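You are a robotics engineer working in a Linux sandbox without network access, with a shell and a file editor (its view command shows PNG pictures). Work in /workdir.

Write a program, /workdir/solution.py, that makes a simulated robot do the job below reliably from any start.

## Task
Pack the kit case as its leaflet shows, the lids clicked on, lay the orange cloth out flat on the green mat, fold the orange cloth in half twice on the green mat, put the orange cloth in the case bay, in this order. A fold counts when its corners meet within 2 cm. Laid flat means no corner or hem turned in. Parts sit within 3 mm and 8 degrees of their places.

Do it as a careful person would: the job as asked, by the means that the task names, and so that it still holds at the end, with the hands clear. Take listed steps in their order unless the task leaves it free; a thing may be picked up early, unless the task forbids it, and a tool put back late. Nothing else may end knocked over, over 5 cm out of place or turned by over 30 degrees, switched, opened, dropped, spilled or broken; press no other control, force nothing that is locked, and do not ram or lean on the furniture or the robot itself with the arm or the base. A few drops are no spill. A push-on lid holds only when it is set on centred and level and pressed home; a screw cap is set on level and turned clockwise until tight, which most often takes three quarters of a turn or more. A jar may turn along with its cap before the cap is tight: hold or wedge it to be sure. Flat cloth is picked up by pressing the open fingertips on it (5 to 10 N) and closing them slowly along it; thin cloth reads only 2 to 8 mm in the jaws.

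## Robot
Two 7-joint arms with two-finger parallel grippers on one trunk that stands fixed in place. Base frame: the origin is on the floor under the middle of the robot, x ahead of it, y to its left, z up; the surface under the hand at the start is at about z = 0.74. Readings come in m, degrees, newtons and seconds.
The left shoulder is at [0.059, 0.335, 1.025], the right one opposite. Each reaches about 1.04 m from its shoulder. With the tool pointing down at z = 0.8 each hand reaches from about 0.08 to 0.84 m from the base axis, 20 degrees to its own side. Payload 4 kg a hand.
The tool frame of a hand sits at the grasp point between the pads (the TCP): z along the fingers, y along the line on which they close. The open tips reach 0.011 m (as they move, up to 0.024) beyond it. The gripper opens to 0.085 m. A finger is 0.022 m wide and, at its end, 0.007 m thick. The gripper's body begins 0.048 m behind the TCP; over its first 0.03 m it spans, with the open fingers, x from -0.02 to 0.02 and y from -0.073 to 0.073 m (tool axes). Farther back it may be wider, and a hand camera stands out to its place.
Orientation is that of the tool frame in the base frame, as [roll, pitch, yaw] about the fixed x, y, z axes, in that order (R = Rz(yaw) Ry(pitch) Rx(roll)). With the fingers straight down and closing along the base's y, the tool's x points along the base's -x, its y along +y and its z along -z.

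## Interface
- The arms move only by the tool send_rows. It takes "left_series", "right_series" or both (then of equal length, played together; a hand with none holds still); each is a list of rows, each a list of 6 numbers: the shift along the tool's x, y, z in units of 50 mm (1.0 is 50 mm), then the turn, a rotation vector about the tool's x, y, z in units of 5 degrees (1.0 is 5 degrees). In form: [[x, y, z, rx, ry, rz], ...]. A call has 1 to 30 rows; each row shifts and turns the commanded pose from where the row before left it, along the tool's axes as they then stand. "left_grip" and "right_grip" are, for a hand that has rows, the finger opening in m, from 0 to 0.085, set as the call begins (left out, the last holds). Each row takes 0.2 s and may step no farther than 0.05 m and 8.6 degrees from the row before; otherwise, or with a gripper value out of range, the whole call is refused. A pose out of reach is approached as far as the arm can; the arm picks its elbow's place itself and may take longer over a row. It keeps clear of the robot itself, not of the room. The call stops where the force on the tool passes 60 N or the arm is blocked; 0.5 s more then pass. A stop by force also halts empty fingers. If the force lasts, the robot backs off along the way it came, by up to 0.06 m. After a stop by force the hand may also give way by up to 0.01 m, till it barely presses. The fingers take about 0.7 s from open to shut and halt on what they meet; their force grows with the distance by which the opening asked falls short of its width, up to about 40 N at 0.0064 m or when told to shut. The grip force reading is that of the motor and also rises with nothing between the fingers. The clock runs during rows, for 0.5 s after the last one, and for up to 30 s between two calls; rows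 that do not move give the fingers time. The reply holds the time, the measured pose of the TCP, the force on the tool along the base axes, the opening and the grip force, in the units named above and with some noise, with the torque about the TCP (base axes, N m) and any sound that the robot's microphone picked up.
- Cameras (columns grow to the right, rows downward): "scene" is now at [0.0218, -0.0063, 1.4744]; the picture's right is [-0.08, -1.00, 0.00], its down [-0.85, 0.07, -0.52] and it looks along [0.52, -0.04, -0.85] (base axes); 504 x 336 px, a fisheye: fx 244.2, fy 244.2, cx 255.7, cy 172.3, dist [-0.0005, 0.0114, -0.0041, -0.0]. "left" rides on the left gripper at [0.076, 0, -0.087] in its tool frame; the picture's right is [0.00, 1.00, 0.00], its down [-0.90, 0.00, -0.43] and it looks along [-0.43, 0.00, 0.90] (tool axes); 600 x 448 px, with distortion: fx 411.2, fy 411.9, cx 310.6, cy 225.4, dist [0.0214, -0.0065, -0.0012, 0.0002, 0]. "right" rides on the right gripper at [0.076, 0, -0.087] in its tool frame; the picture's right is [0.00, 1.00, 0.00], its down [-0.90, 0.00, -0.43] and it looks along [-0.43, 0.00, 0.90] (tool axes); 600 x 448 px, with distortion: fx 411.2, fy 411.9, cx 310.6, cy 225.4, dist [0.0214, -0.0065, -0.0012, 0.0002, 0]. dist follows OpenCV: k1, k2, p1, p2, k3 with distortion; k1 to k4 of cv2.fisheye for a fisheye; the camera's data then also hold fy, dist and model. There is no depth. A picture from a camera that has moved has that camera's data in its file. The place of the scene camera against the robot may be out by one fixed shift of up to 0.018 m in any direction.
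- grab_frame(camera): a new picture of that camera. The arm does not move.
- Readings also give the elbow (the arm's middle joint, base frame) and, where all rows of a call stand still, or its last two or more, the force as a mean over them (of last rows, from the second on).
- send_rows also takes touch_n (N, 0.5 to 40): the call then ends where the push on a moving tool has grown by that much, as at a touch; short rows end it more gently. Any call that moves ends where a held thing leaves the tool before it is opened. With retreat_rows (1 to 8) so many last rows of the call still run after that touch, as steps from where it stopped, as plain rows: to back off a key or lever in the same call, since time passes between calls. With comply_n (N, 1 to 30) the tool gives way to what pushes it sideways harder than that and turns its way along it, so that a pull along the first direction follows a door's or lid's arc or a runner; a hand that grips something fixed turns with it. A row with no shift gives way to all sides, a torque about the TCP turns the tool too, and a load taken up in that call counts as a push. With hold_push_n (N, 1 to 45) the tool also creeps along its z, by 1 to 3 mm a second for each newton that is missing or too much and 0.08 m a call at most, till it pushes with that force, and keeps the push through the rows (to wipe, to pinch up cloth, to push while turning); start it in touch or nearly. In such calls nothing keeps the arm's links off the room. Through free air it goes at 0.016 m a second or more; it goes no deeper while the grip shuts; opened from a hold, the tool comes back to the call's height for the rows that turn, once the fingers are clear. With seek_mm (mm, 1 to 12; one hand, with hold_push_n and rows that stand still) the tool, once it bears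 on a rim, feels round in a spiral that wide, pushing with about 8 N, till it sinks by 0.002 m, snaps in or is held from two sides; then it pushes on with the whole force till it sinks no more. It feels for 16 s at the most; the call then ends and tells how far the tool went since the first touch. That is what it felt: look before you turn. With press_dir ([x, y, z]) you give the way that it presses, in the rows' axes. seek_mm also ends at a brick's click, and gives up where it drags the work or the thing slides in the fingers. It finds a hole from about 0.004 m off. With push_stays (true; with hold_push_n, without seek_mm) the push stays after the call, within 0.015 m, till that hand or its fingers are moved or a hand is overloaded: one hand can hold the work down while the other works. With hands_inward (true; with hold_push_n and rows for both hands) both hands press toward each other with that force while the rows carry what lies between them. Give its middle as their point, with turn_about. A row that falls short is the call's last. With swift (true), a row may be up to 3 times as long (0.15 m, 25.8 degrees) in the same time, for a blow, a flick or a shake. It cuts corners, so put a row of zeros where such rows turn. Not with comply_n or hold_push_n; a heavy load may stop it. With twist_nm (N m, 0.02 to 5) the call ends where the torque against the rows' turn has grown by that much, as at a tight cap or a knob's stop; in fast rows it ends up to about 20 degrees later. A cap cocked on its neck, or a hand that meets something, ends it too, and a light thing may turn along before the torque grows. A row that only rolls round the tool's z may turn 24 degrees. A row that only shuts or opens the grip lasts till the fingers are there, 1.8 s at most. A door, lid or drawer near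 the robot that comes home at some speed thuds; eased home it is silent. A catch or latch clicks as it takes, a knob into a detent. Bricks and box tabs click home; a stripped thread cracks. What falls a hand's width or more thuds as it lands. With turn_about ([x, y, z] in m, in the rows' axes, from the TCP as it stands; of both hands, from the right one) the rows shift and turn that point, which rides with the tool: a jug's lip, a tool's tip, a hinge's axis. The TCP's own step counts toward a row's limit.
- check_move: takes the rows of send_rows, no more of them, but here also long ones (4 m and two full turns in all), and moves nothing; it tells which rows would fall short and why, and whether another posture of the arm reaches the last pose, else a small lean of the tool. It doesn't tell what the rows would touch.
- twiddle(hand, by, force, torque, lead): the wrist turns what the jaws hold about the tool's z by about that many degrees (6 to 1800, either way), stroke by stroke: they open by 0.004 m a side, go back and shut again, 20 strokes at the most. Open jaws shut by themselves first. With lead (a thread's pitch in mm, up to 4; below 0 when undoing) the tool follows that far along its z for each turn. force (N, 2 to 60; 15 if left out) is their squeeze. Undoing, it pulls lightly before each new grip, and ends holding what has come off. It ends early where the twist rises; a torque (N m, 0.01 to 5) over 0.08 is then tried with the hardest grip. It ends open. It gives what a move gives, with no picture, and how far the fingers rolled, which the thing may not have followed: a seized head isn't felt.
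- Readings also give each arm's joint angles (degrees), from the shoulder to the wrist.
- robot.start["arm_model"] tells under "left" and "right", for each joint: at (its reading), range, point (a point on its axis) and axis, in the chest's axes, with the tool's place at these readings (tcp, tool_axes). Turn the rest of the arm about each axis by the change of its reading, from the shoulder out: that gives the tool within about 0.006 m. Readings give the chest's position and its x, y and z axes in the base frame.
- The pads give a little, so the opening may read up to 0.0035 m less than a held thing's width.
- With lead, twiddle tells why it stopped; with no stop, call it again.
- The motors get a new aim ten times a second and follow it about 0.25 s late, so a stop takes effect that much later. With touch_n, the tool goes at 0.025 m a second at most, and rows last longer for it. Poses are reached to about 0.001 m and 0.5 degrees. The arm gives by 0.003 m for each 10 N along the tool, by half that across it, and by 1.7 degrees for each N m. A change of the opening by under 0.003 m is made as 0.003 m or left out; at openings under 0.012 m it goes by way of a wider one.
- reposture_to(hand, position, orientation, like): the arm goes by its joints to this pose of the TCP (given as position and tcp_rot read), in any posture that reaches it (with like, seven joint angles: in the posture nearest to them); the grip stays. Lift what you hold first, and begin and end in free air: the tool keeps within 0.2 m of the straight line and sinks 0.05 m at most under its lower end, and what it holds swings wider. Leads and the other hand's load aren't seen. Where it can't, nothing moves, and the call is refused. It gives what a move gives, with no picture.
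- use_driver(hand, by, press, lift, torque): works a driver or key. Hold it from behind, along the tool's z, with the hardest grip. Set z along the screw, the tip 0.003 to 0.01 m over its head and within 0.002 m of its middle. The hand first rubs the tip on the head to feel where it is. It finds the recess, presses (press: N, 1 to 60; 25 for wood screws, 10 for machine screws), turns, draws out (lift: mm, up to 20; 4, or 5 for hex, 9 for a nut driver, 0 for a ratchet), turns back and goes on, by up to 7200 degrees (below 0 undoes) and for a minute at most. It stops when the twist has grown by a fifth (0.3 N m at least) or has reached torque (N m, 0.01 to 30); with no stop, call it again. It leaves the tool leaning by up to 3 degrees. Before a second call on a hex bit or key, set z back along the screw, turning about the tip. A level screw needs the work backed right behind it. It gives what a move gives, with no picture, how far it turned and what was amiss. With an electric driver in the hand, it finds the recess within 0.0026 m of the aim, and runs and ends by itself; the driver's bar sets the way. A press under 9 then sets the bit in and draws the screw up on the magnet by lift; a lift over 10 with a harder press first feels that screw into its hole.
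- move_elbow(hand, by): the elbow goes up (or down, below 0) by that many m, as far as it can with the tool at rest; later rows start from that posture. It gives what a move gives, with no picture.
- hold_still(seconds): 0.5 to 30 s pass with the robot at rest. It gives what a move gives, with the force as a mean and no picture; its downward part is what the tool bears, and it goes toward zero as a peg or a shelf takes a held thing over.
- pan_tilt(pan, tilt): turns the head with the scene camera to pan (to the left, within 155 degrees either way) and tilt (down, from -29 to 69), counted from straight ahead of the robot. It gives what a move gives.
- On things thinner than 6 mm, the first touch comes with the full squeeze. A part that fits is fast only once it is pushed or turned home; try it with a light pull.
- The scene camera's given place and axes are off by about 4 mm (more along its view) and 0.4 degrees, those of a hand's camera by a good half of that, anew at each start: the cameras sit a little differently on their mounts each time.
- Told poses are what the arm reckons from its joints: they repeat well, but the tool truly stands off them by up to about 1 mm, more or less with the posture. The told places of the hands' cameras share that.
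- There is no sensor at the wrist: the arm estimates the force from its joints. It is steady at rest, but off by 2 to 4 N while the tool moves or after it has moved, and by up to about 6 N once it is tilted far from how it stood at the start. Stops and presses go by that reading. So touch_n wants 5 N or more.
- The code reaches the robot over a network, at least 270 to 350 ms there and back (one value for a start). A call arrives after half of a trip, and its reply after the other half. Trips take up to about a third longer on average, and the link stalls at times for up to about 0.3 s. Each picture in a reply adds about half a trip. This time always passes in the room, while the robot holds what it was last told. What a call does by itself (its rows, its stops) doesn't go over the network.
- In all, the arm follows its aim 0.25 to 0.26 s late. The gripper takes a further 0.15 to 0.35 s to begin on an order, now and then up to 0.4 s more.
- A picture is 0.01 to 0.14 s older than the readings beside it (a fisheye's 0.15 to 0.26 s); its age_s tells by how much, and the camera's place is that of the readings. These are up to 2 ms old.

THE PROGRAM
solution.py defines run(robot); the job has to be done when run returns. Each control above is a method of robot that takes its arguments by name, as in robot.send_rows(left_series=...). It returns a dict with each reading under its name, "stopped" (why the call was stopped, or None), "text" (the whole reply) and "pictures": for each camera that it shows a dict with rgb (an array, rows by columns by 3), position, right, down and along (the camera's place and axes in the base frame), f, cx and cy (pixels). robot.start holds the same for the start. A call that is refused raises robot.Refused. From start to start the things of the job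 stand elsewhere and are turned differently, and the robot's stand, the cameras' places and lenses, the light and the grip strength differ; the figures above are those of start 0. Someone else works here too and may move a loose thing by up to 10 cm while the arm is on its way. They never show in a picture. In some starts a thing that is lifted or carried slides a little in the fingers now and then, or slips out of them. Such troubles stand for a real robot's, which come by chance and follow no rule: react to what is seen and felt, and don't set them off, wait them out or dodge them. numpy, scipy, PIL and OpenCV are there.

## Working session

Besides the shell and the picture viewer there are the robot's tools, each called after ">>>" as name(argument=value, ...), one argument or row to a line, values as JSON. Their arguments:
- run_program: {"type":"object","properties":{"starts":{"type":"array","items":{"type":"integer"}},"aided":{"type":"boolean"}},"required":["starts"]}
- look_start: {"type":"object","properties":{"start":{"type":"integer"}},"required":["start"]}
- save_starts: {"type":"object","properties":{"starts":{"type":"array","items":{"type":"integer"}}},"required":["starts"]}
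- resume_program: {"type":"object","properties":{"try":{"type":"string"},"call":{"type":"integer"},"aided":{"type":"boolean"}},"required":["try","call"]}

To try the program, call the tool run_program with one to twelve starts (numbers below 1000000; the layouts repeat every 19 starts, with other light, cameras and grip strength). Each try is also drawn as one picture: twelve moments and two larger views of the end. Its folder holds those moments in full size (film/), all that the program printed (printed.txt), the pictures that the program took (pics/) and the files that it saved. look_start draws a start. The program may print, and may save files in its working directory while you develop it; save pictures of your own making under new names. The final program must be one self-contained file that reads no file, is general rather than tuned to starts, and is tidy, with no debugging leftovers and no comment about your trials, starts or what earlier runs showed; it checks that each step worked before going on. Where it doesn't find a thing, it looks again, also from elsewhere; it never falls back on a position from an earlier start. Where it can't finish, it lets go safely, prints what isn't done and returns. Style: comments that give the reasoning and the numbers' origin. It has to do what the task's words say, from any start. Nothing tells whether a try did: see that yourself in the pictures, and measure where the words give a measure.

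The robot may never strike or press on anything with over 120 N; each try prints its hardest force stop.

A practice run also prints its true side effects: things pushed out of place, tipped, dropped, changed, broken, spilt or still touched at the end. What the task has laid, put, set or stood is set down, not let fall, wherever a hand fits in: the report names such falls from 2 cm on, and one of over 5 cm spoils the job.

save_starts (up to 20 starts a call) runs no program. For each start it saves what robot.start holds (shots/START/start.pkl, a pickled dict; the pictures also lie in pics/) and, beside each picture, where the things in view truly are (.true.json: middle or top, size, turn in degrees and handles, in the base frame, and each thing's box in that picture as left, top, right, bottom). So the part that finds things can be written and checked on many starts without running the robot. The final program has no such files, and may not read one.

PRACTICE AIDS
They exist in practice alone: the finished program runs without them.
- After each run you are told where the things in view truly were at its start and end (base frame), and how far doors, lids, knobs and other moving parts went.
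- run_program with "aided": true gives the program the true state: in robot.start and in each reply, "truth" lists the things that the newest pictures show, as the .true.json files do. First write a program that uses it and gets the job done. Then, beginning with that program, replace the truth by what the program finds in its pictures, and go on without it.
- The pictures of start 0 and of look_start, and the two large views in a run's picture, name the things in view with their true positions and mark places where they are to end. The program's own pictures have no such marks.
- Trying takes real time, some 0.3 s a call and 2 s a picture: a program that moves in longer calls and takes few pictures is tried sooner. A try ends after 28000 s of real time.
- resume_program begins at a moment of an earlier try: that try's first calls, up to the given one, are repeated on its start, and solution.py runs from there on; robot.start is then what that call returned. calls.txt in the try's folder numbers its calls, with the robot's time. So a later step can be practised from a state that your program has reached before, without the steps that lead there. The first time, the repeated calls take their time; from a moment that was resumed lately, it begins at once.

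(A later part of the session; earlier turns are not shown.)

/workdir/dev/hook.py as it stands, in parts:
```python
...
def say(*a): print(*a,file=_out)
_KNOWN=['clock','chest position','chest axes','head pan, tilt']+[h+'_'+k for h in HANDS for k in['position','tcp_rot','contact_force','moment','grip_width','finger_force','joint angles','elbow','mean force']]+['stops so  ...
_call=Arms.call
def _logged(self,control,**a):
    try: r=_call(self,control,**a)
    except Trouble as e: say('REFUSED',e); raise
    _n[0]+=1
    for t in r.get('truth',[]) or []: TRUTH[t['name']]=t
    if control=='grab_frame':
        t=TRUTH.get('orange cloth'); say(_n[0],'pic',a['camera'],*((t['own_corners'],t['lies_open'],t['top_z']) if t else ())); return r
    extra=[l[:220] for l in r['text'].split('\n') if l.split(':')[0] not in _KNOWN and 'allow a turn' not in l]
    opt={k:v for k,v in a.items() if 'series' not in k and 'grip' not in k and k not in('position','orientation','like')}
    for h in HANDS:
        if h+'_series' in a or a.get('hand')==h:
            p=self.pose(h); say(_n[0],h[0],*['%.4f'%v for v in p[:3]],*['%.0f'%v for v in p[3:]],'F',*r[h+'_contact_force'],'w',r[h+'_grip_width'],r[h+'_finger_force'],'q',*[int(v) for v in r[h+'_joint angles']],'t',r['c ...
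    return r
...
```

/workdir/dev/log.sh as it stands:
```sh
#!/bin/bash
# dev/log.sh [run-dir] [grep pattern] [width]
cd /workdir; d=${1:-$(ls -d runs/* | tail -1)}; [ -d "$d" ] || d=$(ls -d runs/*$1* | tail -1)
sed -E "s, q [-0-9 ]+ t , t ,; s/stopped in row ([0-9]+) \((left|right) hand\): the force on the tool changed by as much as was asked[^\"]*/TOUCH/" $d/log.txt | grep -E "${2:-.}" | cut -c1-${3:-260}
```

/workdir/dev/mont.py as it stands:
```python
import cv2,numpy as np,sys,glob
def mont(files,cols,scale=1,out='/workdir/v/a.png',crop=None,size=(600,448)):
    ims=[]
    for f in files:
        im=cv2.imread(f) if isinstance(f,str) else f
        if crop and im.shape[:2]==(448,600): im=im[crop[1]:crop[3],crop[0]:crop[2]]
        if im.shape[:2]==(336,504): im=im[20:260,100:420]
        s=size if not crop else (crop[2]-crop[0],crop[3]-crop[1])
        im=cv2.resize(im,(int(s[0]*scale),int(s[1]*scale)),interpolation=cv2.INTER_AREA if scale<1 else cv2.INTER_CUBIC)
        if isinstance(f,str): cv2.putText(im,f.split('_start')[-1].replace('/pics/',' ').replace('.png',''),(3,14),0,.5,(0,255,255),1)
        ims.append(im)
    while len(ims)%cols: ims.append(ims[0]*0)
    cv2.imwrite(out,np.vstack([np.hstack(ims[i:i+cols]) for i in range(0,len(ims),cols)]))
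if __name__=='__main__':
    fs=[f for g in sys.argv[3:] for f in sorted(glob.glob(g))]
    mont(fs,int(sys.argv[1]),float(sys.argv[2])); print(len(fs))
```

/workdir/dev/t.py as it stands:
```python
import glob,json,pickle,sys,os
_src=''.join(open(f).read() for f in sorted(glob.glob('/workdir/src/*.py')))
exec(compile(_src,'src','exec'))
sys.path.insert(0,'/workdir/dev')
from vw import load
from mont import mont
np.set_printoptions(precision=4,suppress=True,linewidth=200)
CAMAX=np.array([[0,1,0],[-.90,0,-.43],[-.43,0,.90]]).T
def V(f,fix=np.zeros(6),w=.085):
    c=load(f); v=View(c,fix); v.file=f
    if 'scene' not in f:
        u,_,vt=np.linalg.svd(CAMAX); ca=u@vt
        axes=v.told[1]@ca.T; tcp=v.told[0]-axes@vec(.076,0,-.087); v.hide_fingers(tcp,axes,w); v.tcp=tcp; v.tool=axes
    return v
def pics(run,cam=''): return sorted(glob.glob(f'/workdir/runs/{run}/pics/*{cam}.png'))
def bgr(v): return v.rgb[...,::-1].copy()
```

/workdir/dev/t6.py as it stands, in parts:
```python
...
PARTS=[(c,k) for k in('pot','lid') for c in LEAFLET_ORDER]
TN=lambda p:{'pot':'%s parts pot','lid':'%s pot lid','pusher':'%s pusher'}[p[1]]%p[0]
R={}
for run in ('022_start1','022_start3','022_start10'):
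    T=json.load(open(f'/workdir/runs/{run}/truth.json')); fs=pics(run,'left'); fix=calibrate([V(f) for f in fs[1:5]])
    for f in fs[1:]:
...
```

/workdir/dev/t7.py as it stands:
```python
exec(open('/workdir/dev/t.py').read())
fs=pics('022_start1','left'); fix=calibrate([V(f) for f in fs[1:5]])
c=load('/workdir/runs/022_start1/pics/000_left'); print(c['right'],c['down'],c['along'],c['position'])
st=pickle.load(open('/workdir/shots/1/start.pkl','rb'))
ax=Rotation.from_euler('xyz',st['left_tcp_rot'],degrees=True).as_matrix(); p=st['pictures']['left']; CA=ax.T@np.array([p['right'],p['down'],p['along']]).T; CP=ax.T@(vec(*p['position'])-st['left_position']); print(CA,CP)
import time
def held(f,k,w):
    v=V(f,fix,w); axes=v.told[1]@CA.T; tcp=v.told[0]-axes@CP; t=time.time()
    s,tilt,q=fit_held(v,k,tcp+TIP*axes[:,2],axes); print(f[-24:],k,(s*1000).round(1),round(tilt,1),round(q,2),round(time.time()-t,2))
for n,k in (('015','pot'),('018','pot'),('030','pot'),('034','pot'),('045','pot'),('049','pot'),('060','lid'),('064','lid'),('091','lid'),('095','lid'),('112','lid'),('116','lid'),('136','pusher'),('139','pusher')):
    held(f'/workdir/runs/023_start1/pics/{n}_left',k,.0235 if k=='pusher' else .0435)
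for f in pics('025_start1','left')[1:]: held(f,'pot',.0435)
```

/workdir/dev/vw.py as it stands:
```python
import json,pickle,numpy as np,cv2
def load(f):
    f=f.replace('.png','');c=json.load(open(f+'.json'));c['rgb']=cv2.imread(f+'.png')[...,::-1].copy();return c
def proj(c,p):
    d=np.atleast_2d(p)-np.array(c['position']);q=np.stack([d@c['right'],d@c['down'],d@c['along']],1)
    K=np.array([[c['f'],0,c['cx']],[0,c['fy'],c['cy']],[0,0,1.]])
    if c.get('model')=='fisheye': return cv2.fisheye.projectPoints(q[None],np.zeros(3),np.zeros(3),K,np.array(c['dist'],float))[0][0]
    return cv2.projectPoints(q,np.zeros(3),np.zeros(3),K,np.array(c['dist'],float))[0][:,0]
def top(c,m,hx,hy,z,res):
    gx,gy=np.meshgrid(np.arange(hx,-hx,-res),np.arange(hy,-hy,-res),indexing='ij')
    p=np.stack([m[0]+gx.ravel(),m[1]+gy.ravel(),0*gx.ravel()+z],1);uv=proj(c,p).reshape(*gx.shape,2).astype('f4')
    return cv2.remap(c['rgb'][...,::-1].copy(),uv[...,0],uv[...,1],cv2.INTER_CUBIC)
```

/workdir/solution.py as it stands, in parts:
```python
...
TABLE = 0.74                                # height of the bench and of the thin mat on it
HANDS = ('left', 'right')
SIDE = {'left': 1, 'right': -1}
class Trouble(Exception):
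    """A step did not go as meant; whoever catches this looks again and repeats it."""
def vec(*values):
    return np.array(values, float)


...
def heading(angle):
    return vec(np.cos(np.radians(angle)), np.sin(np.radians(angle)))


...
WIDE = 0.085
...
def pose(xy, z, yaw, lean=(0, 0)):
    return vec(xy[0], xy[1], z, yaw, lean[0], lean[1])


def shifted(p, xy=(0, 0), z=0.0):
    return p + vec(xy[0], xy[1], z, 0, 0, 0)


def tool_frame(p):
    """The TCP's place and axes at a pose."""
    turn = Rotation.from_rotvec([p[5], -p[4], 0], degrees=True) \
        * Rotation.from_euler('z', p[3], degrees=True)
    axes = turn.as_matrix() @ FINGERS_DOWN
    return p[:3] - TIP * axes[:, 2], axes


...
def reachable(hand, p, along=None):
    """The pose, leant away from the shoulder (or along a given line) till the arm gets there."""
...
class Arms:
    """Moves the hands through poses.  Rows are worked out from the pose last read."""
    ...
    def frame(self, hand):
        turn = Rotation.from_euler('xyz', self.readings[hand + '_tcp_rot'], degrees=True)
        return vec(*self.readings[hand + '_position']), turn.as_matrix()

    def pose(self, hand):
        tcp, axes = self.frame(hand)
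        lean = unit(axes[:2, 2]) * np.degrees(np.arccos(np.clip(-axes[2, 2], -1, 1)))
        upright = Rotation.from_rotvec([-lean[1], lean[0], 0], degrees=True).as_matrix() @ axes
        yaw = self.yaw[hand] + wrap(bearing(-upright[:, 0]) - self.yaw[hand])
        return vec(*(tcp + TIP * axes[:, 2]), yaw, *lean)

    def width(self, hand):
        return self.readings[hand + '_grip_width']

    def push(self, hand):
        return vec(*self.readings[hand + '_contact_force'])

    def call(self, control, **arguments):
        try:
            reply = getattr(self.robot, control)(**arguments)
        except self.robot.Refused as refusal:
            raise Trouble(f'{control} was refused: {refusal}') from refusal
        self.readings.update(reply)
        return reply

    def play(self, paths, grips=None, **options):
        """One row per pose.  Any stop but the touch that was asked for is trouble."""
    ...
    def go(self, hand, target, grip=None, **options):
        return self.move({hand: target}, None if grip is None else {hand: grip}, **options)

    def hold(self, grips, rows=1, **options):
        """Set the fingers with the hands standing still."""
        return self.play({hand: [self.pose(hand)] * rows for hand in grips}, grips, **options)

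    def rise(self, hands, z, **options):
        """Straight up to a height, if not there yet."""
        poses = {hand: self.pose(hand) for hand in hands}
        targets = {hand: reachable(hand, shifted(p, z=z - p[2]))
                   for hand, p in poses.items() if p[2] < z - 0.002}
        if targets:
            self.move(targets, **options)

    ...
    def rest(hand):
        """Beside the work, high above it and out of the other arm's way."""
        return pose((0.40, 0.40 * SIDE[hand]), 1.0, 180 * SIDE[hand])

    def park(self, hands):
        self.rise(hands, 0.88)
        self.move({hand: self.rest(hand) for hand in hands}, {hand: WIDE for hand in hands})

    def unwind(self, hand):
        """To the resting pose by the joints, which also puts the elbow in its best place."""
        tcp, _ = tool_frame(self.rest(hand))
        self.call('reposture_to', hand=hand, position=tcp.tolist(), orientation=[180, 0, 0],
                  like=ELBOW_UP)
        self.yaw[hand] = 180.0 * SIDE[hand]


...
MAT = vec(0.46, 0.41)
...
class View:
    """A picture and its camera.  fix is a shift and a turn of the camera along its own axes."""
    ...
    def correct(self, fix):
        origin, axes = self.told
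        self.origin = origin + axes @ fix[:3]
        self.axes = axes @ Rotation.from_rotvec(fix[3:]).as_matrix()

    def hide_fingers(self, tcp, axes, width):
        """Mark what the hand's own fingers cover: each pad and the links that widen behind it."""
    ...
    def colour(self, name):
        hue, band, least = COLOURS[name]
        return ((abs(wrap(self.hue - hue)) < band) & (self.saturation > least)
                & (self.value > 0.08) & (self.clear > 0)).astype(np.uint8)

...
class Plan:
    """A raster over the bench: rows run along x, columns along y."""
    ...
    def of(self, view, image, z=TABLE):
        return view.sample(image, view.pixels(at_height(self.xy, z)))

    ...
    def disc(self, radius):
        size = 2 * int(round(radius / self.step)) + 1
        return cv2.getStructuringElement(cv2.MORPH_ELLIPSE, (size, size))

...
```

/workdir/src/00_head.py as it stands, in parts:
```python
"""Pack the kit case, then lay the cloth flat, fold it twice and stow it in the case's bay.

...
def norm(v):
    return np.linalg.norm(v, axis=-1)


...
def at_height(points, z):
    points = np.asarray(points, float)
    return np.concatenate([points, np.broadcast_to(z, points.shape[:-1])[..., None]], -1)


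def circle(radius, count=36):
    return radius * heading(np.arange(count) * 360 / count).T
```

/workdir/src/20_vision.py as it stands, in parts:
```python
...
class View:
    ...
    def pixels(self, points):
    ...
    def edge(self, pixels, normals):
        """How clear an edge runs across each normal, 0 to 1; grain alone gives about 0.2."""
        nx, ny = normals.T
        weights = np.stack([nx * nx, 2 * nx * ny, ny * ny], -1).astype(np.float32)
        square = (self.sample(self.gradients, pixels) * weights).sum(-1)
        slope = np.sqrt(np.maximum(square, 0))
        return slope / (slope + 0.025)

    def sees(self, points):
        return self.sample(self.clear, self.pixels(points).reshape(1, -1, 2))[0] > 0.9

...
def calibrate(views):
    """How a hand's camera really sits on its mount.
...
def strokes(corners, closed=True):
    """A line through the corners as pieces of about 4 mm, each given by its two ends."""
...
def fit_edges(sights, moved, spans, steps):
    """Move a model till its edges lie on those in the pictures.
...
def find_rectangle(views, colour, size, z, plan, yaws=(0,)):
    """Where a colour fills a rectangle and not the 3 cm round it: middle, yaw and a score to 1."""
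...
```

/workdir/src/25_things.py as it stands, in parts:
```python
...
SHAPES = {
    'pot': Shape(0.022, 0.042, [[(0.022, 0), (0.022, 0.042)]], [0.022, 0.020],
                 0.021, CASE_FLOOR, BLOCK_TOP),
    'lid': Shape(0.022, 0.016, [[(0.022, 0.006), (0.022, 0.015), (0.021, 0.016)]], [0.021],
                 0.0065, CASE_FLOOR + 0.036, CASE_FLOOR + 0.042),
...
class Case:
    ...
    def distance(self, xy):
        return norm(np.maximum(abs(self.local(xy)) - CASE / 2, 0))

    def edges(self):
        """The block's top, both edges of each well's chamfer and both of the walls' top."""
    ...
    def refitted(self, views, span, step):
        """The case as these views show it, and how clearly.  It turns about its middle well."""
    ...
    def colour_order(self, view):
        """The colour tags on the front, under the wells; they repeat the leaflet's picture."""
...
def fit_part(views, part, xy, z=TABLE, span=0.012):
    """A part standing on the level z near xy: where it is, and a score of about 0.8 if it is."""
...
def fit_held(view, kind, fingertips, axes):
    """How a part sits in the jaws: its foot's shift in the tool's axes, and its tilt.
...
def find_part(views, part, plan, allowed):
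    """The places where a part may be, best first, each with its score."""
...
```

```bash
cd /workdir; cat > dev/t8.py <<'EOF'
exec(open('/workdir/dev/t.py').read())
PARTS=[(c,k) for k in('pot','lid') for c in LEAFLET_ORDER]+[('dark','pusher')]
TN=lambda p:{'pot':'%s parts pot','lid':'%s pot lid','pusher':'%s pusher'}[p[1]]%p[0]
prof={}
for run in ('022_start1','022_start3','022_start10'):
    T=json.load(open(f'/workdir/runs/{run}/truth.json')); fs=pics(run,'left'); fix=calibrate([V(f) for f in fs[1:5]])
    vs=[V(f,fix,.07 if f in fs[10:] else .085) for f in fs[1:]]; o=[]
    for p in PARTS:
        tr=vec(*T[TN(p)]['centre'][:2]); sh=SHAPES[p[1]]
        use=[v for v in vs if v.sees(at_height(tr+circle(.025),TABLE+sh.height)).all() and v.origin[2]<1.1]
        lines=np.concatenate([strokes(at_height(tr+circle(r),TABLE+sh.height)) for r in sh.rings])
        d,q=fit_edges([(v,lines) for v in use],lambda P,d:P+d,[.003]*3,[.0007]*3); o.append((p[1],len(use),round(d[2]*1000,1)))
        rs=np.arange(sh.radius-.006,sh.radius+.002,.0002)
        for v in use:
            c=tr+d[:2]; z=TABLE+sh.height+d[2]; row=[]
            for r in rs:
                a=v.pixels(at_height(c+circle(r),z)); t=np.roll(a,-1,0)-np.roll(a,1,0); n=t[:,::-1]*(1,-1)/norm(t)[:,None]
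                row.append(v.edge(a[None],n).mean())
            prof.setdefault(p[1],[]).append(row)
    print(run,o)
    c=Case(vec(*T['kit case']['centre'][:2]),0).refitted(vs[6:9],.003,.001)[0]; L=c.edges(); L=L[L[:,0,2]<.765]
    print('  block',fit_edges([(v,L) for v in vs[6:] ],lambda P,d:P+d,[.002]*3,[.0007]*3))
for k,r in prof.items():
    m=np.mean(r,0); rs=np.arange(SHAPES[k].radius-.006,SHAPES[k].radius+.002,.0002)
    print(k,[(round(rs[i]*1000,1),round(float(m[i]),2)) for i in range(1,len(m)-1) if m[i]>m[i-1] and m[i]>m[i+1]])
EOF
python3 dev/t8.py; dev/log.sh 025 "^(5|10|15) l|TRUTH" 90 | head -6
```

```text
022_start1 [('pot', 4, np.float64(-1.1)), ('pot', 3, np.float64(-1.5)), ('pot', 3, np.float64(-0.7)), ('lid', 3, np.float64(0.4)), ('lid', 0, np.float64(0.0)), ('lid', 2, np.float64(2.8)), ('pusher', 2, np.float64(0.6))]
  block (array([ 0.0001, -0.0002,  0.0002]), np.float32(0.78940564))
022_start3 [('pot', 2, np.float64(-1.2)), ('pot', 2, np.float64(-1.4)), ('pot', 3, np.float64(-0.9)), ('lid', 0, np.float64(0.0)), ('lid', 3, np.float64(0.5)), ('lid', 4, np.float64(0.5)), ('pusher', 1, np.float64(3.7))]
  block (array([0.0001, 0.    , 0.    ]), np.float32(0.8007288))
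022_start10 [('pot', 3, np.float64(-1.6)), ('pot', 3, np.float64(-1.6)), ('pot', 2, np.float64(-1.1)), ('lid', 1, np.float64(3.0)), ('lid', 2, np.float64(1.7)), ('lid', 3, np.float64(-0.4)), ('pusher', 1, np.float64(4.4))]
  block (array([ 0.    ,  0.0002, -0.0006]), np.float32(0.7917386))
pot [(np.float64(19.2), 0.87), (np.float64(22.0), 0.83)]
lid [(np.float64(21.4), 0.82)]
pusher [(np.float64(9.2), 0.77)]
5 l 0.6067 0.2834 0.7969 90 -0 0 F 0.2 1.0 -0.5 w 0.0432 34.9 t 47.9 16  
TRUTH [0.606, 0.284, 0.797] 0 [0.776, 0.818] [0.695, 0.2, 0.755] -90.0
10 l 0.6066 0.2845 0.7971 90 -0 -0 F 0.0 0.0 0.6 w 0.0432 34.1 t 58.2 30  
TRUTH [0.606, 0.285, 0.797] 0 [0.776, 0.818] [0.694, 0.201, 0.755] -90.0
15 l 0.6061 0.2819 0.7973 90 -0 0 F 2.0 -0.9 1.1 w 0.0425 32.3 t 68.6 48  
TRUTH [0.606, 0.283, 0.798] 0 [0.777, 0.819] [0.694, 0.2, 0.755] -90.0
```

```bash
cd /workdir; sed -i 's/\[0.022, 0.020\],/[0.0219, 0.0191],/; s/(0.021, 0.016)\]\], \[0.021\]/(0.0213, 0.016)]], [0.0213]/' src/25_things.py; python3 dev/t8.py | sed 's/np.float64//g'; sed -i 's/; print(CA,CP)/; CP=vec(.076,0,-.087)/' dev/t7.py; python3 dev/t7.py | tail -24 | head -17
```

```text
022_start1 [('pot', 4, (-1.2)), ('pot', 3, (-0.9)), ('pot', 3, (-0.5)), ('lid', 3, (-0.6)), ('lid', 0, (0.0)), ('lid', 2, (1.3)), ('pusher', 2, (0.6))]
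  block (array([ 0.0001, -0.0002,  0.0002]), np.float32(0.78940564))
022_start3 [('pot', 2, (-0.6)), ('pot', 2, (-0.5)), ('pot', 3, (-1.0)), ('lid', 0, (0.0)), ('lid', 3, (0.0)), ('lid', 4, (-0.1)), ('pusher', 1, (3.7))]
  block (array([0.0001, 0.    , 0.    ]), np.float32(0.8007288))
022_start10 [('pot', 3, (-1.2)), ('pot', 3, (-0.9)), ('pot', 2, (-0.9)), ('lid', 1, (3.0)), ('lid', 2, (4.4)), ('lid', 3, (-0.6)), ('pusher', 1, (4.4))]
  block (array([ 0.    ,  0.0002, -0.0006]), np.float32(0.7917386))
pot [((19.2), 0.87), ((22.0), 0.83)]
lid [((21.6), 0.83)]
pusher [((9.2), 0.77)]
023_start1/pics/015_left pot [-2.1  0.3  0.8] -1.3 0.8 0.18
023_start1/pics/018_left pot [-1.3  0.3  0.9] -0.3 0.77 0.22
023_start1/pics/030_left pot [-1.4  0.4  3.7] -1.3 0.81 0.15
023_start1/pics/034_left pot [-1.   0.4  2.7] -1.3 0.8 0.26
023_start1/pics/045_left pot [-2.1  0.4  1.8] -1.0 0.81 0.23
023_start1/pics/049_left pot [-2.2  0.6  1.4] -1.3 0.82 0.24
023_start1/pics/060_left lid [-0.2  0.6  1.2] -4.3 0.77 0.18
023_start1/pics/064_left lid [0.4 0.4 0.5] -3.7 0.8 0.17
023_start1/pics/091_left lid [-1.4  0.4  1.6] -4.3 0.78 0.15
023_start1/pics/095_left lid [-1.2  0.4  1.1] -5.0 0.77 0.14
023_start1/pics/112_left lid [-1.   0.4  1.6] -5.0 0.79 0.13
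023_start1/pics/116_left lid [-0.3  0.6  0.7] -5.0 0.75 0.13
023_start1/pics/136_left pusher [ 0.1  0.2 -2.1] 0.0 0.81 0.22
023_start1/pics/139_left pusher [ 5.3  0.2 -4. ] 3.7 0.69 0.23
start1/pics/029_left.png pot [-1.5  0.3  1.1] -0.3 0.77 0.26
start1/pics/035_left.png pot [-1.4  0.3  1. ] -0.3 0.78 0.21
start1/pics/042_left.png pot [-1.4  0.2  0.6] -0.7 0.77 0.25
```

```bash
cd /workdir; cat > src/28_eyes.py <<'EOF'
# ---------------------------------------------------------------------------------- looking

class Eyes:
    """Takes the pictures, with each hand's camera corrected once it has been calibrated."""

    def __init__(self, arms):
        self.arms = arms
        self.fix = {camera: np.zeros(6) for camera in (*HANDS, 'scene')}

    def look(self, camera):
        view = View(self.arms.call('grab_frame', camera=camera)['pictures'][camera], self.fix[camera])
        if camera in HANDS:
            view.hide_fingers(*self.arms.frame(camera), self.arms.width(camera))
        return view

    def look_from(self, hand, p, grip=None):
        self.arms.go(hand, reachable(hand, p), grip, settle=1)
        return self.look(hand)

    def overhead(self, hand, xy, grip=None):
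        """From 45 cm over xy; the hand leans by the camera's own 25 degrees to look straight down."""
        self.arms.rise([hand], 0.88)
        return self.look_from(hand, pose(xy - vec(0.022, 0), 1.06, 180 * SIDE[hand], (25, 0)), grip)

    def find_work(self):
        """The mat and the case, roughly, from the head's camera.  Both hands must be at rest."""
        bench = Plan((0.1, -0.9), (1.1, 0.9), 0.005)
        for pan, tilt in ((0, 55), (30, 50), (-30, 50)):
            self.arms.call('pan_tilt', pan=pan, tilt=tilt)
            view = self.look('scene')
            mat, _, mat_score = find_rectangle([view], 'green', MAT, TABLE, bench)
            case, yaw, case_score = find_rectangle([view], 'wood', CASE, TABLE + 0.015, bench,
                                                   range(-40, 41, 5))
            if min(mat_score, case_score) > 0.4:
                return mat, Case(case, yaw), view
        raise Trouble('the mat and the case are nowhere to be seen')

    def calibrate(self, hand, mat):
        """One view of the mat from high up and three low ones with the hand turned; gives the first."""
        side = SIDE[hand]
        views = [self.overhead(hand, mat, WIDE)]
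        for z, yaw in ((0.93, 180), (0.87, 90), (0.87, 260)):
            views.append(self.look_from(hand, pose(mat + vec(-0.14, 0.08 * side), z, yaw * side)))
        try:
            self.fix[hand] = calibrate(views)
        except Trouble as trouble:
            print(f'The {hand} camera stays as told: {trouble}.')
        views[0].correct(self.fix[hand])
        return views[0]


EOF
cat > src/30_kit.py <<'EOF'
# ---------------------------------------------------------------------------------- packing the kit

PACKER = 'left'                             # the case stands on this hand's side
PUSHER = ('dark', 'pusher')
CARRY_Z = 0.85                              # a held part's foot then clears the packed ones
HOVER_Z = 0.84
FOUND = 0.55                                # a part in view scores about 0.8, anything else under 0.5


def name_of(part):
    return ' '.join(part)


class Kit:
    """Pots into their wells, lids onto their pots, then the pusher, as the leaflet numbers them."""

    def __init__(self, arms, eyes, case, order):
        self.arms, self.eyes, self.case = arms, eyes, case
        self.homes = {(colour, kind): well for kind in ('pot', 'lid') for colour, well in zip(order, WELLS)}
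        self.homes[PUSHER] = HOLE
        self.packed = set()
        self.places = {}
        self.cloth = np.zeros((0, 2))

    def loose(self):
        return [part for part in self.homes if part not in self.packed]

    def find_case(self):
        """From straight above where it last was: first by its colour, then by its edges."""
        for shift in ((-0.05, 0), (-0.10, -0.10), (-0.10, 0.10)):
            view = self.eyes.overhead(PACKER, self.case.xy + shift)
            case, clearness = self.case.refitted([view], 0.008, 0.0013)
            if clearness < 0.65:
                plan = Plan(self.case.xy - 0.35, self.case.xy + 0.35, 0.003)
                xy, yaw, _ = find_rectangle([view], 'wood', CASE, BLOCK_TOP, plan, range(-45, 46, 3))
                case, clearness = Case(xy, yaw).refitted([view], 0.012, 0.0015)
            if clearness >= 0.65:
                self.case = case
                return view
        raise Trouble('the case is not to be seen')

    def survey(self):
        """Find the case and the loose parts; they lie before the case and on the mat."""
        views = [self.find_case()]
        views += [self.eyes.overhead(PACKER, self.case.xy + vec(-0.18, y), WIDE) for y in (0.09, -0.11, -0.31)]
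        plan = Plan(self.case.xy - vec(0.45, 0.62), self.case.xy + vec(0.2, 0.32), 0.002)
        self.places = {}
        self.spot(views, plan)
        cloth = sum(plan.of(view, view.colour('cloth'), TABLE + 0.01) for view in views) \
            > 0.7 * sum(plan.of(view, view.clear, TABLE + 0.01) for view in views) + 0.1
        cloth = cv2.morphologyEx(cloth.astype(np.uint8), cv2.MORPH_OPEN, plan.disc(0.014)) > 0
        self.cloth = plan.xy[cloth & (self.case.distance(plan.xy) > 0.01)][::7]

    def spot(self, views, plan):
        """Note where these views show loose parts; gives those that they show."""
        seen = {}
        for part in self.loose():
            found = find_part(views, part, plan, lambda xy: self.case.distance(xy) > 0.005)
            if found and found[0][1] > FOUND:
                seen[part] = found[0][0]
        self.places.update(seen)
        return seen

    def grasp_yaw(self, part, opening):
        """The yaw that leaves the open fingers and their links most room."""
        xy = self.places[part]

        def room(yaw):
            along = np.array([side * (opening / 2 + out) for side in (1, -1) for out in (0.004, 0.02)])
            fingers = xy + along[:, None] * heading(yaw + 90)
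            gaps = [0.03, self.case.distance(fingers).min()]
            gaps += [norm(fingers - place).min() - SHAPES[other[1]].radius
                     for other, place in self.places.items() if other != part]
            if len(self.cloth):
                gaps.append(norm(fingers[:, None] - self.cloth).min() + 0.005)
            return min(gaps) - 1e-5 * abs(yaw - 90)

        return max(range(70, 250, 10), key=room)

    def close_look(self, part, opening):
        """Hover over the part and find it again: it may have been moved meanwhile."""
        for _ in range(3):
            if part not in self.places:
                self.survey()
                continue
            self.arms.rise([PACKER], HOVER_Z)
            xy = self.places[part]
            view = self.eyes.look_from(PACKER, pose(xy, HOVER_Z, self.grasp_yaw(part, opening)), opening)
            if part not in self.spot([view], Plan(xy - 0.13, xy + 0.13, 0.002)):
                del self.places[part]
            elif norm(self.places[part] - xy) < 0.01:
                return
        raise Trouble(f'the {name_of(part)} is not to be found')

    def take(self, part):
        """Grip the standing part.  Gives its foot in the tool's axes, and the in-hand fit of that."""
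        arms, shape = self.arms, SHAPES[part[1]]
        opening = 2 * shape.radius + 0.018
        self.close_look(part, opening)
        grip = pose(self.places[part], TABLE + shape.grip, self.grasp_yaw(part, opening))
        arms.go(PACKER, shifted(grip, z=shape.height - shape.grip + 0.025), speed=0.1)
        if arms.go(PACKER, grip, speed=0.025, settle=1, touch_n=7)['stopped']:
            raise Trouble(f'the fingers met something on their way to the {name_of(part)}')
        # 9 mm under the width gives the full squeeze, so that the part does not swing in the pads.
        arms.hold({PACKER: 2 * shape.radius - 0.009}, 2)
        view = self.eyes.look(PACKER)
        xy, score = fit_part([view], part, arms.pose(PACKER)[:2], span=0.005)
        if not self.holds(part) or score < 0.4:
            raise Trouble(f'the {name_of(part)} is not in the jaws')
        del self.places[part]
        fingertips, axes = arms.pose(PACKER)[:3], arms.frame(PACKER)[1]
        return (at_height(xy, TABLE) - fingertips) @ axes, fit_held(view, part[1], fingertips, axes)

    def holds(self, part):
        return abs(self.arms.width(PACKER) + 0.001 - 2 * SHAPES[part[1]].radius) < 0.004

    def aim(self, part, grasp):
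        """Look past the held part at its place.  Gives that place, the part's foot and its tilt."""
        arms, (foot, (first_shift, first_tilt, _)) = self.arms, grasp
        for _ in range(3):
            yaw = 90 + self.case.yaw
            arms.rise([PACKER], CARRY_Z)
            view = self.eyes.look_from(PACKER, pose(self.case.at(self.homes[part]) + 0.03 * heading(yaw), CARRY_Z, yaw))
            if not self.holds(part):
                raise Trouble(f'the {name_of(part)} has slipped out')
            case, clearness = self.case.refitted([view], 0.005, 0.0007)
            if clearness > 0.6:
                break
            self.find_case()
        else:
            raise Trouble('the case is not where it was seen')
        self.case = case
        place = case.at(self.homes[part])
        if part[1] == 'lid':
            place, score = fit_part([view], (part[0], 'pot'), place, CASE_FLOOR, 0.003)
            if score < 0.4:
                raise Trouble(f'the {part[0]} pot does not stand open in its well')
        shift, tilt, _ = fit_held(view, part[1], arms.pose(PACKER)[:3], arms.frame(PACKER)[1])
        slide, tilt = shift - first_shift, tilt - first_tilt
        say('HELD', part, (foot * 1000).round(1), (slide * 1000).round(1), round(tilt, 1), round(clearness, 2))
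        # The fit scatters by half a millimetre and a degree; smaller changes are none.
        if norm(slide) < 0.0012 and abs(tilt) < 2.5:
            return place, foot, 0.0
        return place, foot + slide * (1, 0, 1), tilt if abs(tilt) > 2.5 else 0.0

    def insert(self, part, place, foot, tilt):
        """Twist the part in like a cork.

        The wells leave 0.6 mm all round, less than the arm's error, and their chamfers are too
        rough to guide a straight push.  While the part turns, friction acts round it and no
        longer against its sliding to the middle.
        """
        arms, shape = self.arms, SHAPES[part[1]]

        def with_foot_at(z, twist):
            yaw = 90 + self.case.yaw + twist
            p = pose(place, z, yaw, tilt * heading(yaw))
            p[:3] -= tool_frame(p)[1] @ foot
            return p

        arms.go(PACKER, with_foot_at(shape.mouth + 0.018, -25), settle=1)
        arms.go(PACKER, with_foot_at(shape.mouth + 0.002, -25), speed=0.05, settle=1)
        twists = [*np.linspace(-25, 25, 8), *np.linspace(25, -25, 9)[1:], -19, -13, -7, 0]
        slow_end = max(shape.mouth - 0.006, shape.seat + 0.002)
        heights = [*np.linspace(shape.mouth + 0.0015, slow_end, 16), *np.linspace(slow_end, shape.seat - 0.002, 5)[1:]]
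        heard = arms.play({PACKER: list(map(with_foot_at, heights, twists))}, touch_n=12)['text']

        def depth_left():
            return (arms.pose(PACKER)[:3] + arms.frame(PACKER)[1] @ foot)[2] - shape.seat

        if part[1] == 'lid' and depth_left() < 0.0045:
            heard += arms.play({PACKER: [arms.pose(PACKER)] * 7}, hold_push_n=25)['text']
        say('INSERT', part, round(depth_left() * 1000, 1), 'snap' in heard)
        return depth_left() < 0.003, 'snap' in heard

    def let_go(self, part):
        self.arms.hold({PACKER: 2 * SHAPES[part[1]].radius + 0.012}, 2)
        self.arms.rise([PACKER], CARRY_Z)

    def seated(self, part):
        """Does the part stand upright at its place?  Tilted by 8 degrees its top is 5 mm off."""
        yaw, home = 90 + self.case.yaw, self.case.at(self.homes[part])
        view = self.eyes.look_from(PACKER, pose(home + 0.02 * heading(yaw), CARRY_Z + 0.01, yaw), WIDE)
        case, clearness = self.case.refitted([view], 0.005, 0.0007)
        if clearness > 0.6:
            self.case = case
        home = self.case.at(self.homes[part])
        xy, score = fit_part([view], part, home, SHAPES[part[1]].seat, 0.006)
        say('SEATED', part, ((xy - home) * 1000).round(1), round(score, 2), round(clearness, 2))
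        return score > FOUND and norm(xy - home) < (0.005 if part == PUSHER else 0.003)

    def press_lid(self, part):
        """Shut fingertips on the lid's middle, with the 30 N that the firmest push fit takes."""
        arms = self.arms
        top = pose(self.case.at(self.homes[part]), SHAPES['lid'].seat + SHAPES['lid'].height, 90 + self.case.yaw)
        arms.go(PACKER, shifted(top, z=0.025), 0.01, settle=2)
        heard = arms.go(PACKER, shifted(top, z=-0.004), speed=0.025, touch_n=6)['text']
        heard += arms.play({PACKER: [arms.pose(PACKER)] * 8}, hold_push_n=30)['text']
        height = arms.pose(PACKER)[2] - top[2]
        arms.rise([PACKER], CARRY_Z)
        say('PRESS', part, round(height * 1000, 1), 'snap' in heard)
        return 'snap' in heard or height < 0.002

    def put(self, part):
        grasp = self.take(part)
        for _ in range(3):
            home, clicked = self.insert(part, *self.aim(part, grasp))
            if home:
                break
        else:
            raise Trouble(f'the {name_of(part)} does not go in')
        self.let_go(part)
        if part[1] == 'lid' and not clicked and not self.press_lid(part):
            raise Trouble(f'the {name_of(part)} did not click')
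        if not self.seated(part):
            raise Trouble(f'the {name_of(part)} does not sit right')
        self.packed.add(part)

    def pack(self):
        self.survey()
        for part in self.loose():
            for _ in range(3):
                try:
                    self.put(part)
                    break
                except Trouble as trouble:
                    say('TROUBLE', trouble)
                    self.eyes.look(PACKER)
                    self.arms.hold({PACKER: 0.06}, 2)
                    self.arms.rise([PACKER], CARRY_Z)
                    self.places = {}


EOF
cat > dev/y4.py <<'EOF'
def run(robot):
    arms=Arms(robot); eyes=Eyes(arms)
    for h in HANDS: arms.unwind(h)
    mat,case,view=eyes.find_work()
    eyes.calibrate('left',mat); say('FIX',eyes.fix['left'])
    kit=Kit(arms,eyes,case,LEAFLET_ORDER); kit.find_case(); say('ORDER',kit.case.colour_order(view))
    kit.pack(); say('PACKED',len(kit.packed))
    arms.park(['left'])
EOF
python3 - <<'EOF'
s=open('/workdir/dev/hook.py').read()
s=s.replace("""    for t in r.get('truth',[]) or []: TRUTH[t['name']]=t
""","""    for t in r.get('truth',[]) or []:
        o=TRUTH.get(t['name']); TRUTH[t['name']]=t
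        if control=='grab_frame' and 'tilt' in t and (not o or t['centre']!=o['centre'] and norm(vec(*t['centre'])-o['centre'])>.0015 or abs(t['tilt']-o['tilt'])>1) and any(k in t['name'] for k in('pot','pusher','kit case')): say('TRUTH',t['name'],t['centre'],'tilt',t['tilt'],'yaw',t['yaw'])
""")
s=s.replace("say(_n[0],'pic',a['camera'],*((t['own_corners'],t['lies_open'],t['top_z']) if t else ())); return r",
"c=(t['own_corners'],t['lies_open'],t['top_z']) if t else (); say(_n[0],'pic',a['camera'],_pic(),*(c if c!=_last[0] else ())); _last[0]=c; return r")
s=s.replace("_call=Arms.call","import os as _os\n_last=[None]\ndef _pic(): return max(_os.listdir('pics'))[:-4]\n_call=Arms.call")
open('/workdir/dev/hook.py','w').write(s)
EOF
cat src/*.py dev/hook.py dev/y4.py > solution.py; python3 -c "import solution"; rm -f log.txt
```

```text
(no output)
```

>>> run_program(
  starts=[20,22,24,26],
  aided=true,
)

```text
start 20: the program ran to its end; ended at 773 s after 395 calls; force stops 0; side effects: none; picture: runs/026_start20/film.png
truly, at the start (base frame, m): red parts pot middle [0.459, 0.237, 0.761], turned -97.0 degrees; yellow parts pot middle [0.521, 0.317, 0.761], turned -104.0 degrees; blue parts pot middle [0.539, -0.135, 0.761], turned 137.0 degrees; dark pusher middle [0.54, 0.172, 0.768], turned 139.0 degrees; red pot lid middle [0.592, 0.362, 0.748], turned -6.0 degrees; yellow pot lid middle [0.474, 0.123, 0.748], turned -111.0 degrees; blue pot lid middle [0.44, 0.338, 0.748], turned -35.0 degrees; orange cloth middle [0.678, -0.089, 0.762], its own corners [[0.574, -0.074, 0.741], [0.667, -0.186, 0.741], [0.689, -0.153, 0.741], [0.717, 0.017, 0.741]], 26% lying open; green mat top [0.635, -0.165, 0.74], turned -90.0 degrees;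 case bay top [0.721, 0.2, 0.746], turned -90.0 degrees; kit case middle [0.695, 0.2, 0.755], turned -90.0 degrees; black lock pack middle [0.595, 0.47, 0.748], turned -86.0 degrees; red lock pack middle [0.705, 0.47, 0.748], turned -93.0 degrees
truly, at the end (base frame, m): red parts pot middle [0.461, 0.237, 0.761], turned -95.0 degrees; yellow parts pot middle [0.521, 0.319, 0.761], turned -103.0 degrees; blue parts pot middle [0.539, -0.133, 0.761], turned 135.0 degrees; dark pusher middle [0.54, 0.174, 0.768], turned 140.0 degrees; red pot lid middle [0.594, 0.362, 0.748], turned -4.0 degrees; yellow pot lid middle [0.477, 0.122, 0.748], turned -112.0 degrees; blue pot lid middle [0.443, 0.34, 0.748], turned -33.0 degrees; orange cloth middle [0.678, -0.089, 0.762], its own corners [[0.574, -0.074, 0.741], [0.667, -0.186, 0.741], [0.689, -0.153, 0.741], [0.717, 0.017, 0.741]], 26% lying open; green mat top [0.635, -0.165, 0.74], turned -90.0 degrees; case bay top [0.721, 0.2, 0.746], turned -90.0 degrees; black lock pack middle [0.595, 0.47, 0.748], turned -86.0 degrees; brown mailer right front ear middle [0.568, 0.65, 0.741], turned to -0.0 degrees (shut 90.0, open 0.0); red lock pack middle [0.705, 0.47, 0.748], turned -93.0 degrees; brown mailer right inner wall middle [0.655, 0.571, 0.741], turned to 0.0 degrees (shut 90.0, open 0.0); kit case middle [0.695, 0.2, 0.755], turned -90.0 degrees
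truly, parts that move: brown mailer right front ear turns from 90 (shut) to 0 (open) degrees: -0 at the start, -0 to -0 on the way, -0 at the end; brown mailer right inner wall turns from 90 (shut) to 0 (open) degrees: 0 at the start, 0 to 0 on the way, 0 at the end; brown mailer right wall top turns from 90 (shut) to 0 (open) degrees: 0 at the start, 0 to 0 on the way, 0 at the end; brown mailer right outer wall turns from 90 (shut) to 0 (open) degrees: -0 at the start, -0 to -0 on the way, -0 at the end

start 22: the program ran to its end; ended at 788 s after 395 calls; force stops 0; side effects: none; picture: runs/026_start22/film.png
truly, at the start (base frame, m): red parts pot middle [0.339, 0.167, 0.761], turned -70.0 degrees; yellow parts pot middle [0.43, 0.379, 0.761], turned 84.0 degrees; blue parts pot middle [0.43, 0.289, 0.761], turned -102.0 degrees; dark pusher middle [0.52, -0.052, 0.768], turned -13.0 degrees; red pot lid middle [0.346, 0.335, 0.748], turned -114.0 degrees; yellow pot lid middle [0.427, 0.042, 0.748], turned -30.0 degrees; blue pot lid middle [0.421, 0.156, 0.748], turned -41.0 degrees; orange cloth middle [0.583, -0.162, 0.761], its own corners [[0.492, -0.139, 0.741], [0.574, -0.257, 0.741], [0.565, -0.243, 0.743], [0.627, -0.074, 0.741]], 24% lying open; green mat top [0.535, -0.115, 0.74], turned -90.0 degrees; case bay top [0.621, 0.25, 0.746], turned -90.0 degrees; kit case middle [0.595, 0.25, 0.755], turned -90.0 degrees; black lock pack middle [0.495, 0.52, 0.748], turned -86.0 degrees; red lock pack middle [0.605, 0.52, 0.748], turned -93.0 degrees; blue lock pack middle [0.715, 0.52, 0.748], turned -88.0 degrees; brown mailer right inner wall middle [0.555, 0.621, 0.741], turned to 0.0 degrees (shut 90.0, open 0.0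)
truly, at the end (base frame, m): red parts pot middle [0.34, 0.167, 0.761], turned -69.0 degrees; yellow parts pot middle [0.43, 0.38, 0.761], turned 84.0 degrees; blue parts pot middle [0.43, 0.288, 0.761], turned -102.0 degrees; dark pusher middle [0.519, -0.052, 0.768], turned -13.0 degrees; red pot lid middle [0.346, 0.335, 0.748], turned -115.0 degrees; yellow pot lid middle [0.428, 0.042, 0.748], turned -28.0 degrees; blue pot lid middle [0.42, 0.153, 0.748], turned -40.0 degrees; orange cloth middle [0.583, -0.162, 0.761], its own corners [[0.492, -0.139, 0.741], [0.574, -0.257, 0.741], [0.565, -0.243, 0.743], [0.627, -0.074, 0.741]], 24% lying open; green mat top [0.535, -0.115, 0.74], turned -90.0 degrees; case bay top [0.621, 0.25, 0.746], turned -90.0 degrees; black lock pack middle [0.495, 0.52, 0.748], turned -86.0 degrees; red lock pack middle [0.605, 0.52, 0.748], turned -93.0 degrees; kit case middle [0.595, 0.25, 0.755], turned -90.0 degrees; clear case lid middle [0.65, -0.472, 0.751], turned -90.0 degrees; brown mailer right inner wall middle [0.555, 0.621, 0.741], turned to 0.0 degrees (shut 90.0, open 0.0); brown mailer right front ear middle [0.468, 0.7, 0.741], turned to -0.0 degrees (shut 90.0, open 0.0)
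truly, parts that move: brown mailer right inner wall turns from 90 (shut) to 0 (open) degrees: 0 at the start, 0 to 0 on the way, 0 at the end; brown mailer right outer wall turns from 90 (shut) to 0 (open) degrees: -0 at the start, -0 to -0 on the way, -0 at the end; brown mailer right front ear turns from 90 (shut) to 0 (open) degrees: -0 at the start, -0 to -0 on the way, -0 at the end

start 24: the program ran to its end; ended at 751 s after 395 calls; force stops 0; side effects: none; picture: runs/026_start24/film.png
truly, at the start (base frame, m): red parts pot middle [0.583, 0.152, 0.761], turned -104.0 degrees; yellow parts pot middle [0.534, 0.376, 0.761], turned -85.0 degrees; blue parts pot middle [0.524, 0.077, 0.761], turned -17.0 degrees; dark pusher middle [0.479, 0.346, 0.768], turned 2.0 degrees; red pot lid middle [0.492, 0.286, 0.748], turned -84.0 degrees; yellow pot lid middle [0.511, 0.185, 0.748], turned -67.0 degrees; blue pot lid middle [0.573, 0.296, 0.748], turned 71.0 degrees; orange cloth middle [0.77, -0.131, 0.759], its own corners [[0.653, -0.098, 0.761], [0.715, -0.222, 0.741], [0.755, -0.194, 0.741], [0.842, -0.07, 0.741]], 27% lying open; green mat top [0.685, -0.115, 0.74], turned -90.0 degrees; case bay top [0.771, 0.25, 0.746], turned -90.0 degrees; kit case middle [0.745, 0.25, 0.755], turned -90.0 degrees; black lock pack middle [0.645, 0.52, 0.748], turned -86.0 degrees
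truly, at the end (base frame, m): red parts pot middle [0.583, 0.156, 0.761], turned -105.0 degrees; yellow parts pot middle [0.533, 0.376, 0.761], turned -84.0 degrees; blue parts pot middle [0.526, 0.076, 0.761], turned -18.0 degrees; dark pusher middle [0.478, 0.347, 0.768], turned 2.0 degrees; red pot lid middle [0.495, 0.289, 0.748], turned -85.0 degrees; yellow pot lid middle [0.513, 0.185, 0.748], turned -67.0 degrees; blue pot lid middle [0.574, 0.298, 0.748], turned 71.0 degrees; orange cloth middle [0.77, -0.131, 0.759], its own corners [[0.653, -0.098, 0.761], [0.715, -0.222, 0.741], [0.755, -0.194, 0.741], [0.842, -0.07, 0.741]], 27% lying open; green mat top [0.685, -0.115, 0.74], turned -90.0 degrees; case bay top [0.771, 0.25, 0.746], turned -90.0 degrees; black lock pack middle [0.645, 0.52, 0.748], turned -86.0 degrees
truly, parts that move: brown mailer right inner wall turns from 90 (shut) to 0 (open) degrees: 0 at the start, 0 to 0 on the way, 0 at the end; brown mailer right front ear turns from 90 (shut) to 0 (open) degrees: -0 at the start, -0 to -0 on the way, -0 at the end; brown mailer right outer wall turns from 90 (shut) to 0 (open) degrees: -0 at the start, -0 to -0 on the way, -0 at the end

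start 26: the program ran to its end; ended at 724 s after 395 calls; force stops 0; side effects: none; picture: runs/026_start26/film.png
truly, at the start (base frame, m): red parts pot middle [0.465, 0.121, 0.761], turned -80.0 degrees; yellow parts pot middle [0.455, 0.289, 0.761], turned -125.0 degrees; blue parts pot middle [0.508, -0.063, 0.761], turned -37.0 degrees; dark pusher middle [0.405, 0.104, 0.768], turned 95.0 degrees; red pot lid middle [0.374, 0.274, 0.748], turned -32.0 degrees; yellow pot lid middle [0.416, 0.197, 0.748], turned 93.0 degrees; blue pot lid middle [0.478, 0.204, 0.748], turned -177.0 degrees; orange cloth middle [0.657, -0.124, 0.759], its own corners [[0.574, -0.089, 0.741], [0.614, -0.229, 0.741], [0.754, -0.197, 0.742], [0.699, -0.051, 0.742]], 29% lying open; green mat top [0.585, -0.165, 0.74], turned -90.0 degrees; case bay top [0.671, 0.2, 0.746], turned -90.0 degrees; kit case middle [0.645, 0.2, 0.755], turned -90.0 degrees; black lock pack middle [0.545, 0.47, 0.748], turned -86.0 degrees; red lock pack middle [0.655, 0.47, 0.748], turned -93.0 degrees
truly, at the end (base frame, m): red parts pot middle [0.465, 0.121, 0.761], turned -79.0 degrees; yellow parts pot middle [0.455, 0.288, 0.761], turned -124.0 degrees; blue parts pot middle [0.506, -0.063, 0.761], turned -37.0 degrees; dark pusher middle [0.405, 0.104, 0.768], turned 95.0 degrees; red pot lid middle [0.373, 0.273, 0.748], turned -31.0 degrees; yellow pot lid middle [0.416, 0.196, 0.748], turned 91.0 degrees; blue pot lid middle [0.478, 0.203, 0.748], turned -177.0 degrees; orange cloth middle [0.657, -0.124, 0.759], its own corners [[0.574, -0.089, 0.741], [0.614, -0.229, 0.741], [0.754, -0.197, 0.742], [0.699, -0.051, 0.742]], 29% lying open; green mat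 top [0.585, -0.165, 0.74], turned -90.0 degrees; case bay top [0.671, 0.2, 0.746], turned -90.0 degrees; black lock pack middle [0.545, 0.47, 0.748], turned -86.0 degrees; red lock pack middle [0.655, 0.47, 0.748], turned -93.0 degrees; brown mailer right inner wall middle [0.605, 0.571, 0.741], turned to 0.0 degrees (shut 90.0, open 0.0); brown mailer right front ear middle [0.518, 0.65, 0.741], turned to -0.0 degrees (shut 90.0, open 0.0); kit case middle [0.645, 0.2, 0.755], turned -90.0 degrees; brown mailer right outer wall middle [0.605, 0.64, 0.741], turned to -0.0 degrees (shut 90.0, open 0.0)
truly, parts that move: brown mailer right inner wall turns from 90 (shut) to 0 (open) degrees: 0 at the start, 0 to 0 on the way, 0 at the end; brown mailer right front ear turns from 90 (shut) to 0 (open) degrees: -0 at the start, -0 to -0 on the way, -0 at the end; brown mailer right outer wall turns from 90 (shut) to 0 (open) degrees: -0 at the start, -0 to -0 on the way, -0 at the end
```

```bash
cd /workdir; dev/log.sh 026_start20 | grep -v TRUTH | sed -n 28,48p | cut -c1-140; dev/log.sh 026_start20 TROUBLE | head -4; ls runs/026_start20/pics/*.png | sed -n 12,16p
```

```text
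27 l 0.4595 0.2370 0.8077 90 -0 0 F 1.4 0.4 0.6 w 0.0624 0.1 t 64.7 86  
28 l 0.4596 0.2369 0.7604 90 -0 0 F -0.5 0.5 0.8 w 0.0624 0.1 t 67.7 88 {'touch_n': 7} 
29 l 0.4594 0.2369 0.7605 90 -0 0 F -0.6 0.6 0.9 w 0.0429 30.0 t 70.1 91  
30 pic left 040_left
TROUBLE the red pot is not in the jaws
31 pic left 041_left
32 l 0.4594 0.2370 0.7605 90 -0 0 F -0.5 0.6 0.8 w 0.0602 0.1 t 72.8 97  
33 l 0.4596 0.2374 0.8508 90 0 0 F 0.4 0.1 1.3 w 0.0602 0.1 t 74.4 100  
34 l 0.4589 0.2373 0.8794 90 0 0 F -0.3 0.3 0.6 w 0.0602 0.1 t 75.4 101  
35 l 0.6238 0.2004 1.0600 180 25 -0 F 0.7 1.8 1.4 w 0.0602 0.1 t 79.5 105  
36 pic left 048_left
37 l 0.4932 0.2913 1.0601 180 25 -0 F 1.4 1.1 1.2 w 0.0848 0.1 t 82.4 109  
38 pic left 050_left
39 l 0.4936 0.0895 1.0588 180 25 0 F 1.2 1.7 1.1 w 0.0848 0.0 t 85.3 113  
40 pic left 053_left
41 l 0.4928 -0.1092 1.0609 180 25 0 F 1.3 1.6 1.8 w 0.0848 0.0 t 87.9 118  
42 pic left 055_left
43 l 0.4609 0.2360 0.8376 90 0 -0 F 0.6 0.8 0.1 w 0.0621 0.1 t 97.5 136  
44 pic left 058_left
45 l 0.4611 0.2372 0.8072 90 -0 0 F 1.4 1.2 1.0 w 0.0621 0.0 t 99.8 140  
46 l 0.4601 0.2375 0.7613 90 -0 0 F -0.8 1.1 0.9 w 0.0621 0.1 t 102.9 142 {'touch_n': 7} 
TROUBLE the red pot is not in the jaws
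TROUBLE the red pot is not in the jaws
TROUBLE the red pot is not in the jaws
TROUBLE the yellow pot is not in the jaws
runs/026_start20/pics/029_left.png
runs/026_start20/pics/032_left.png
runs/026_start20/pics/035_left.png
runs/026_start20/pics/040_left.png
runs/026_start20/pics/041_left.png
```

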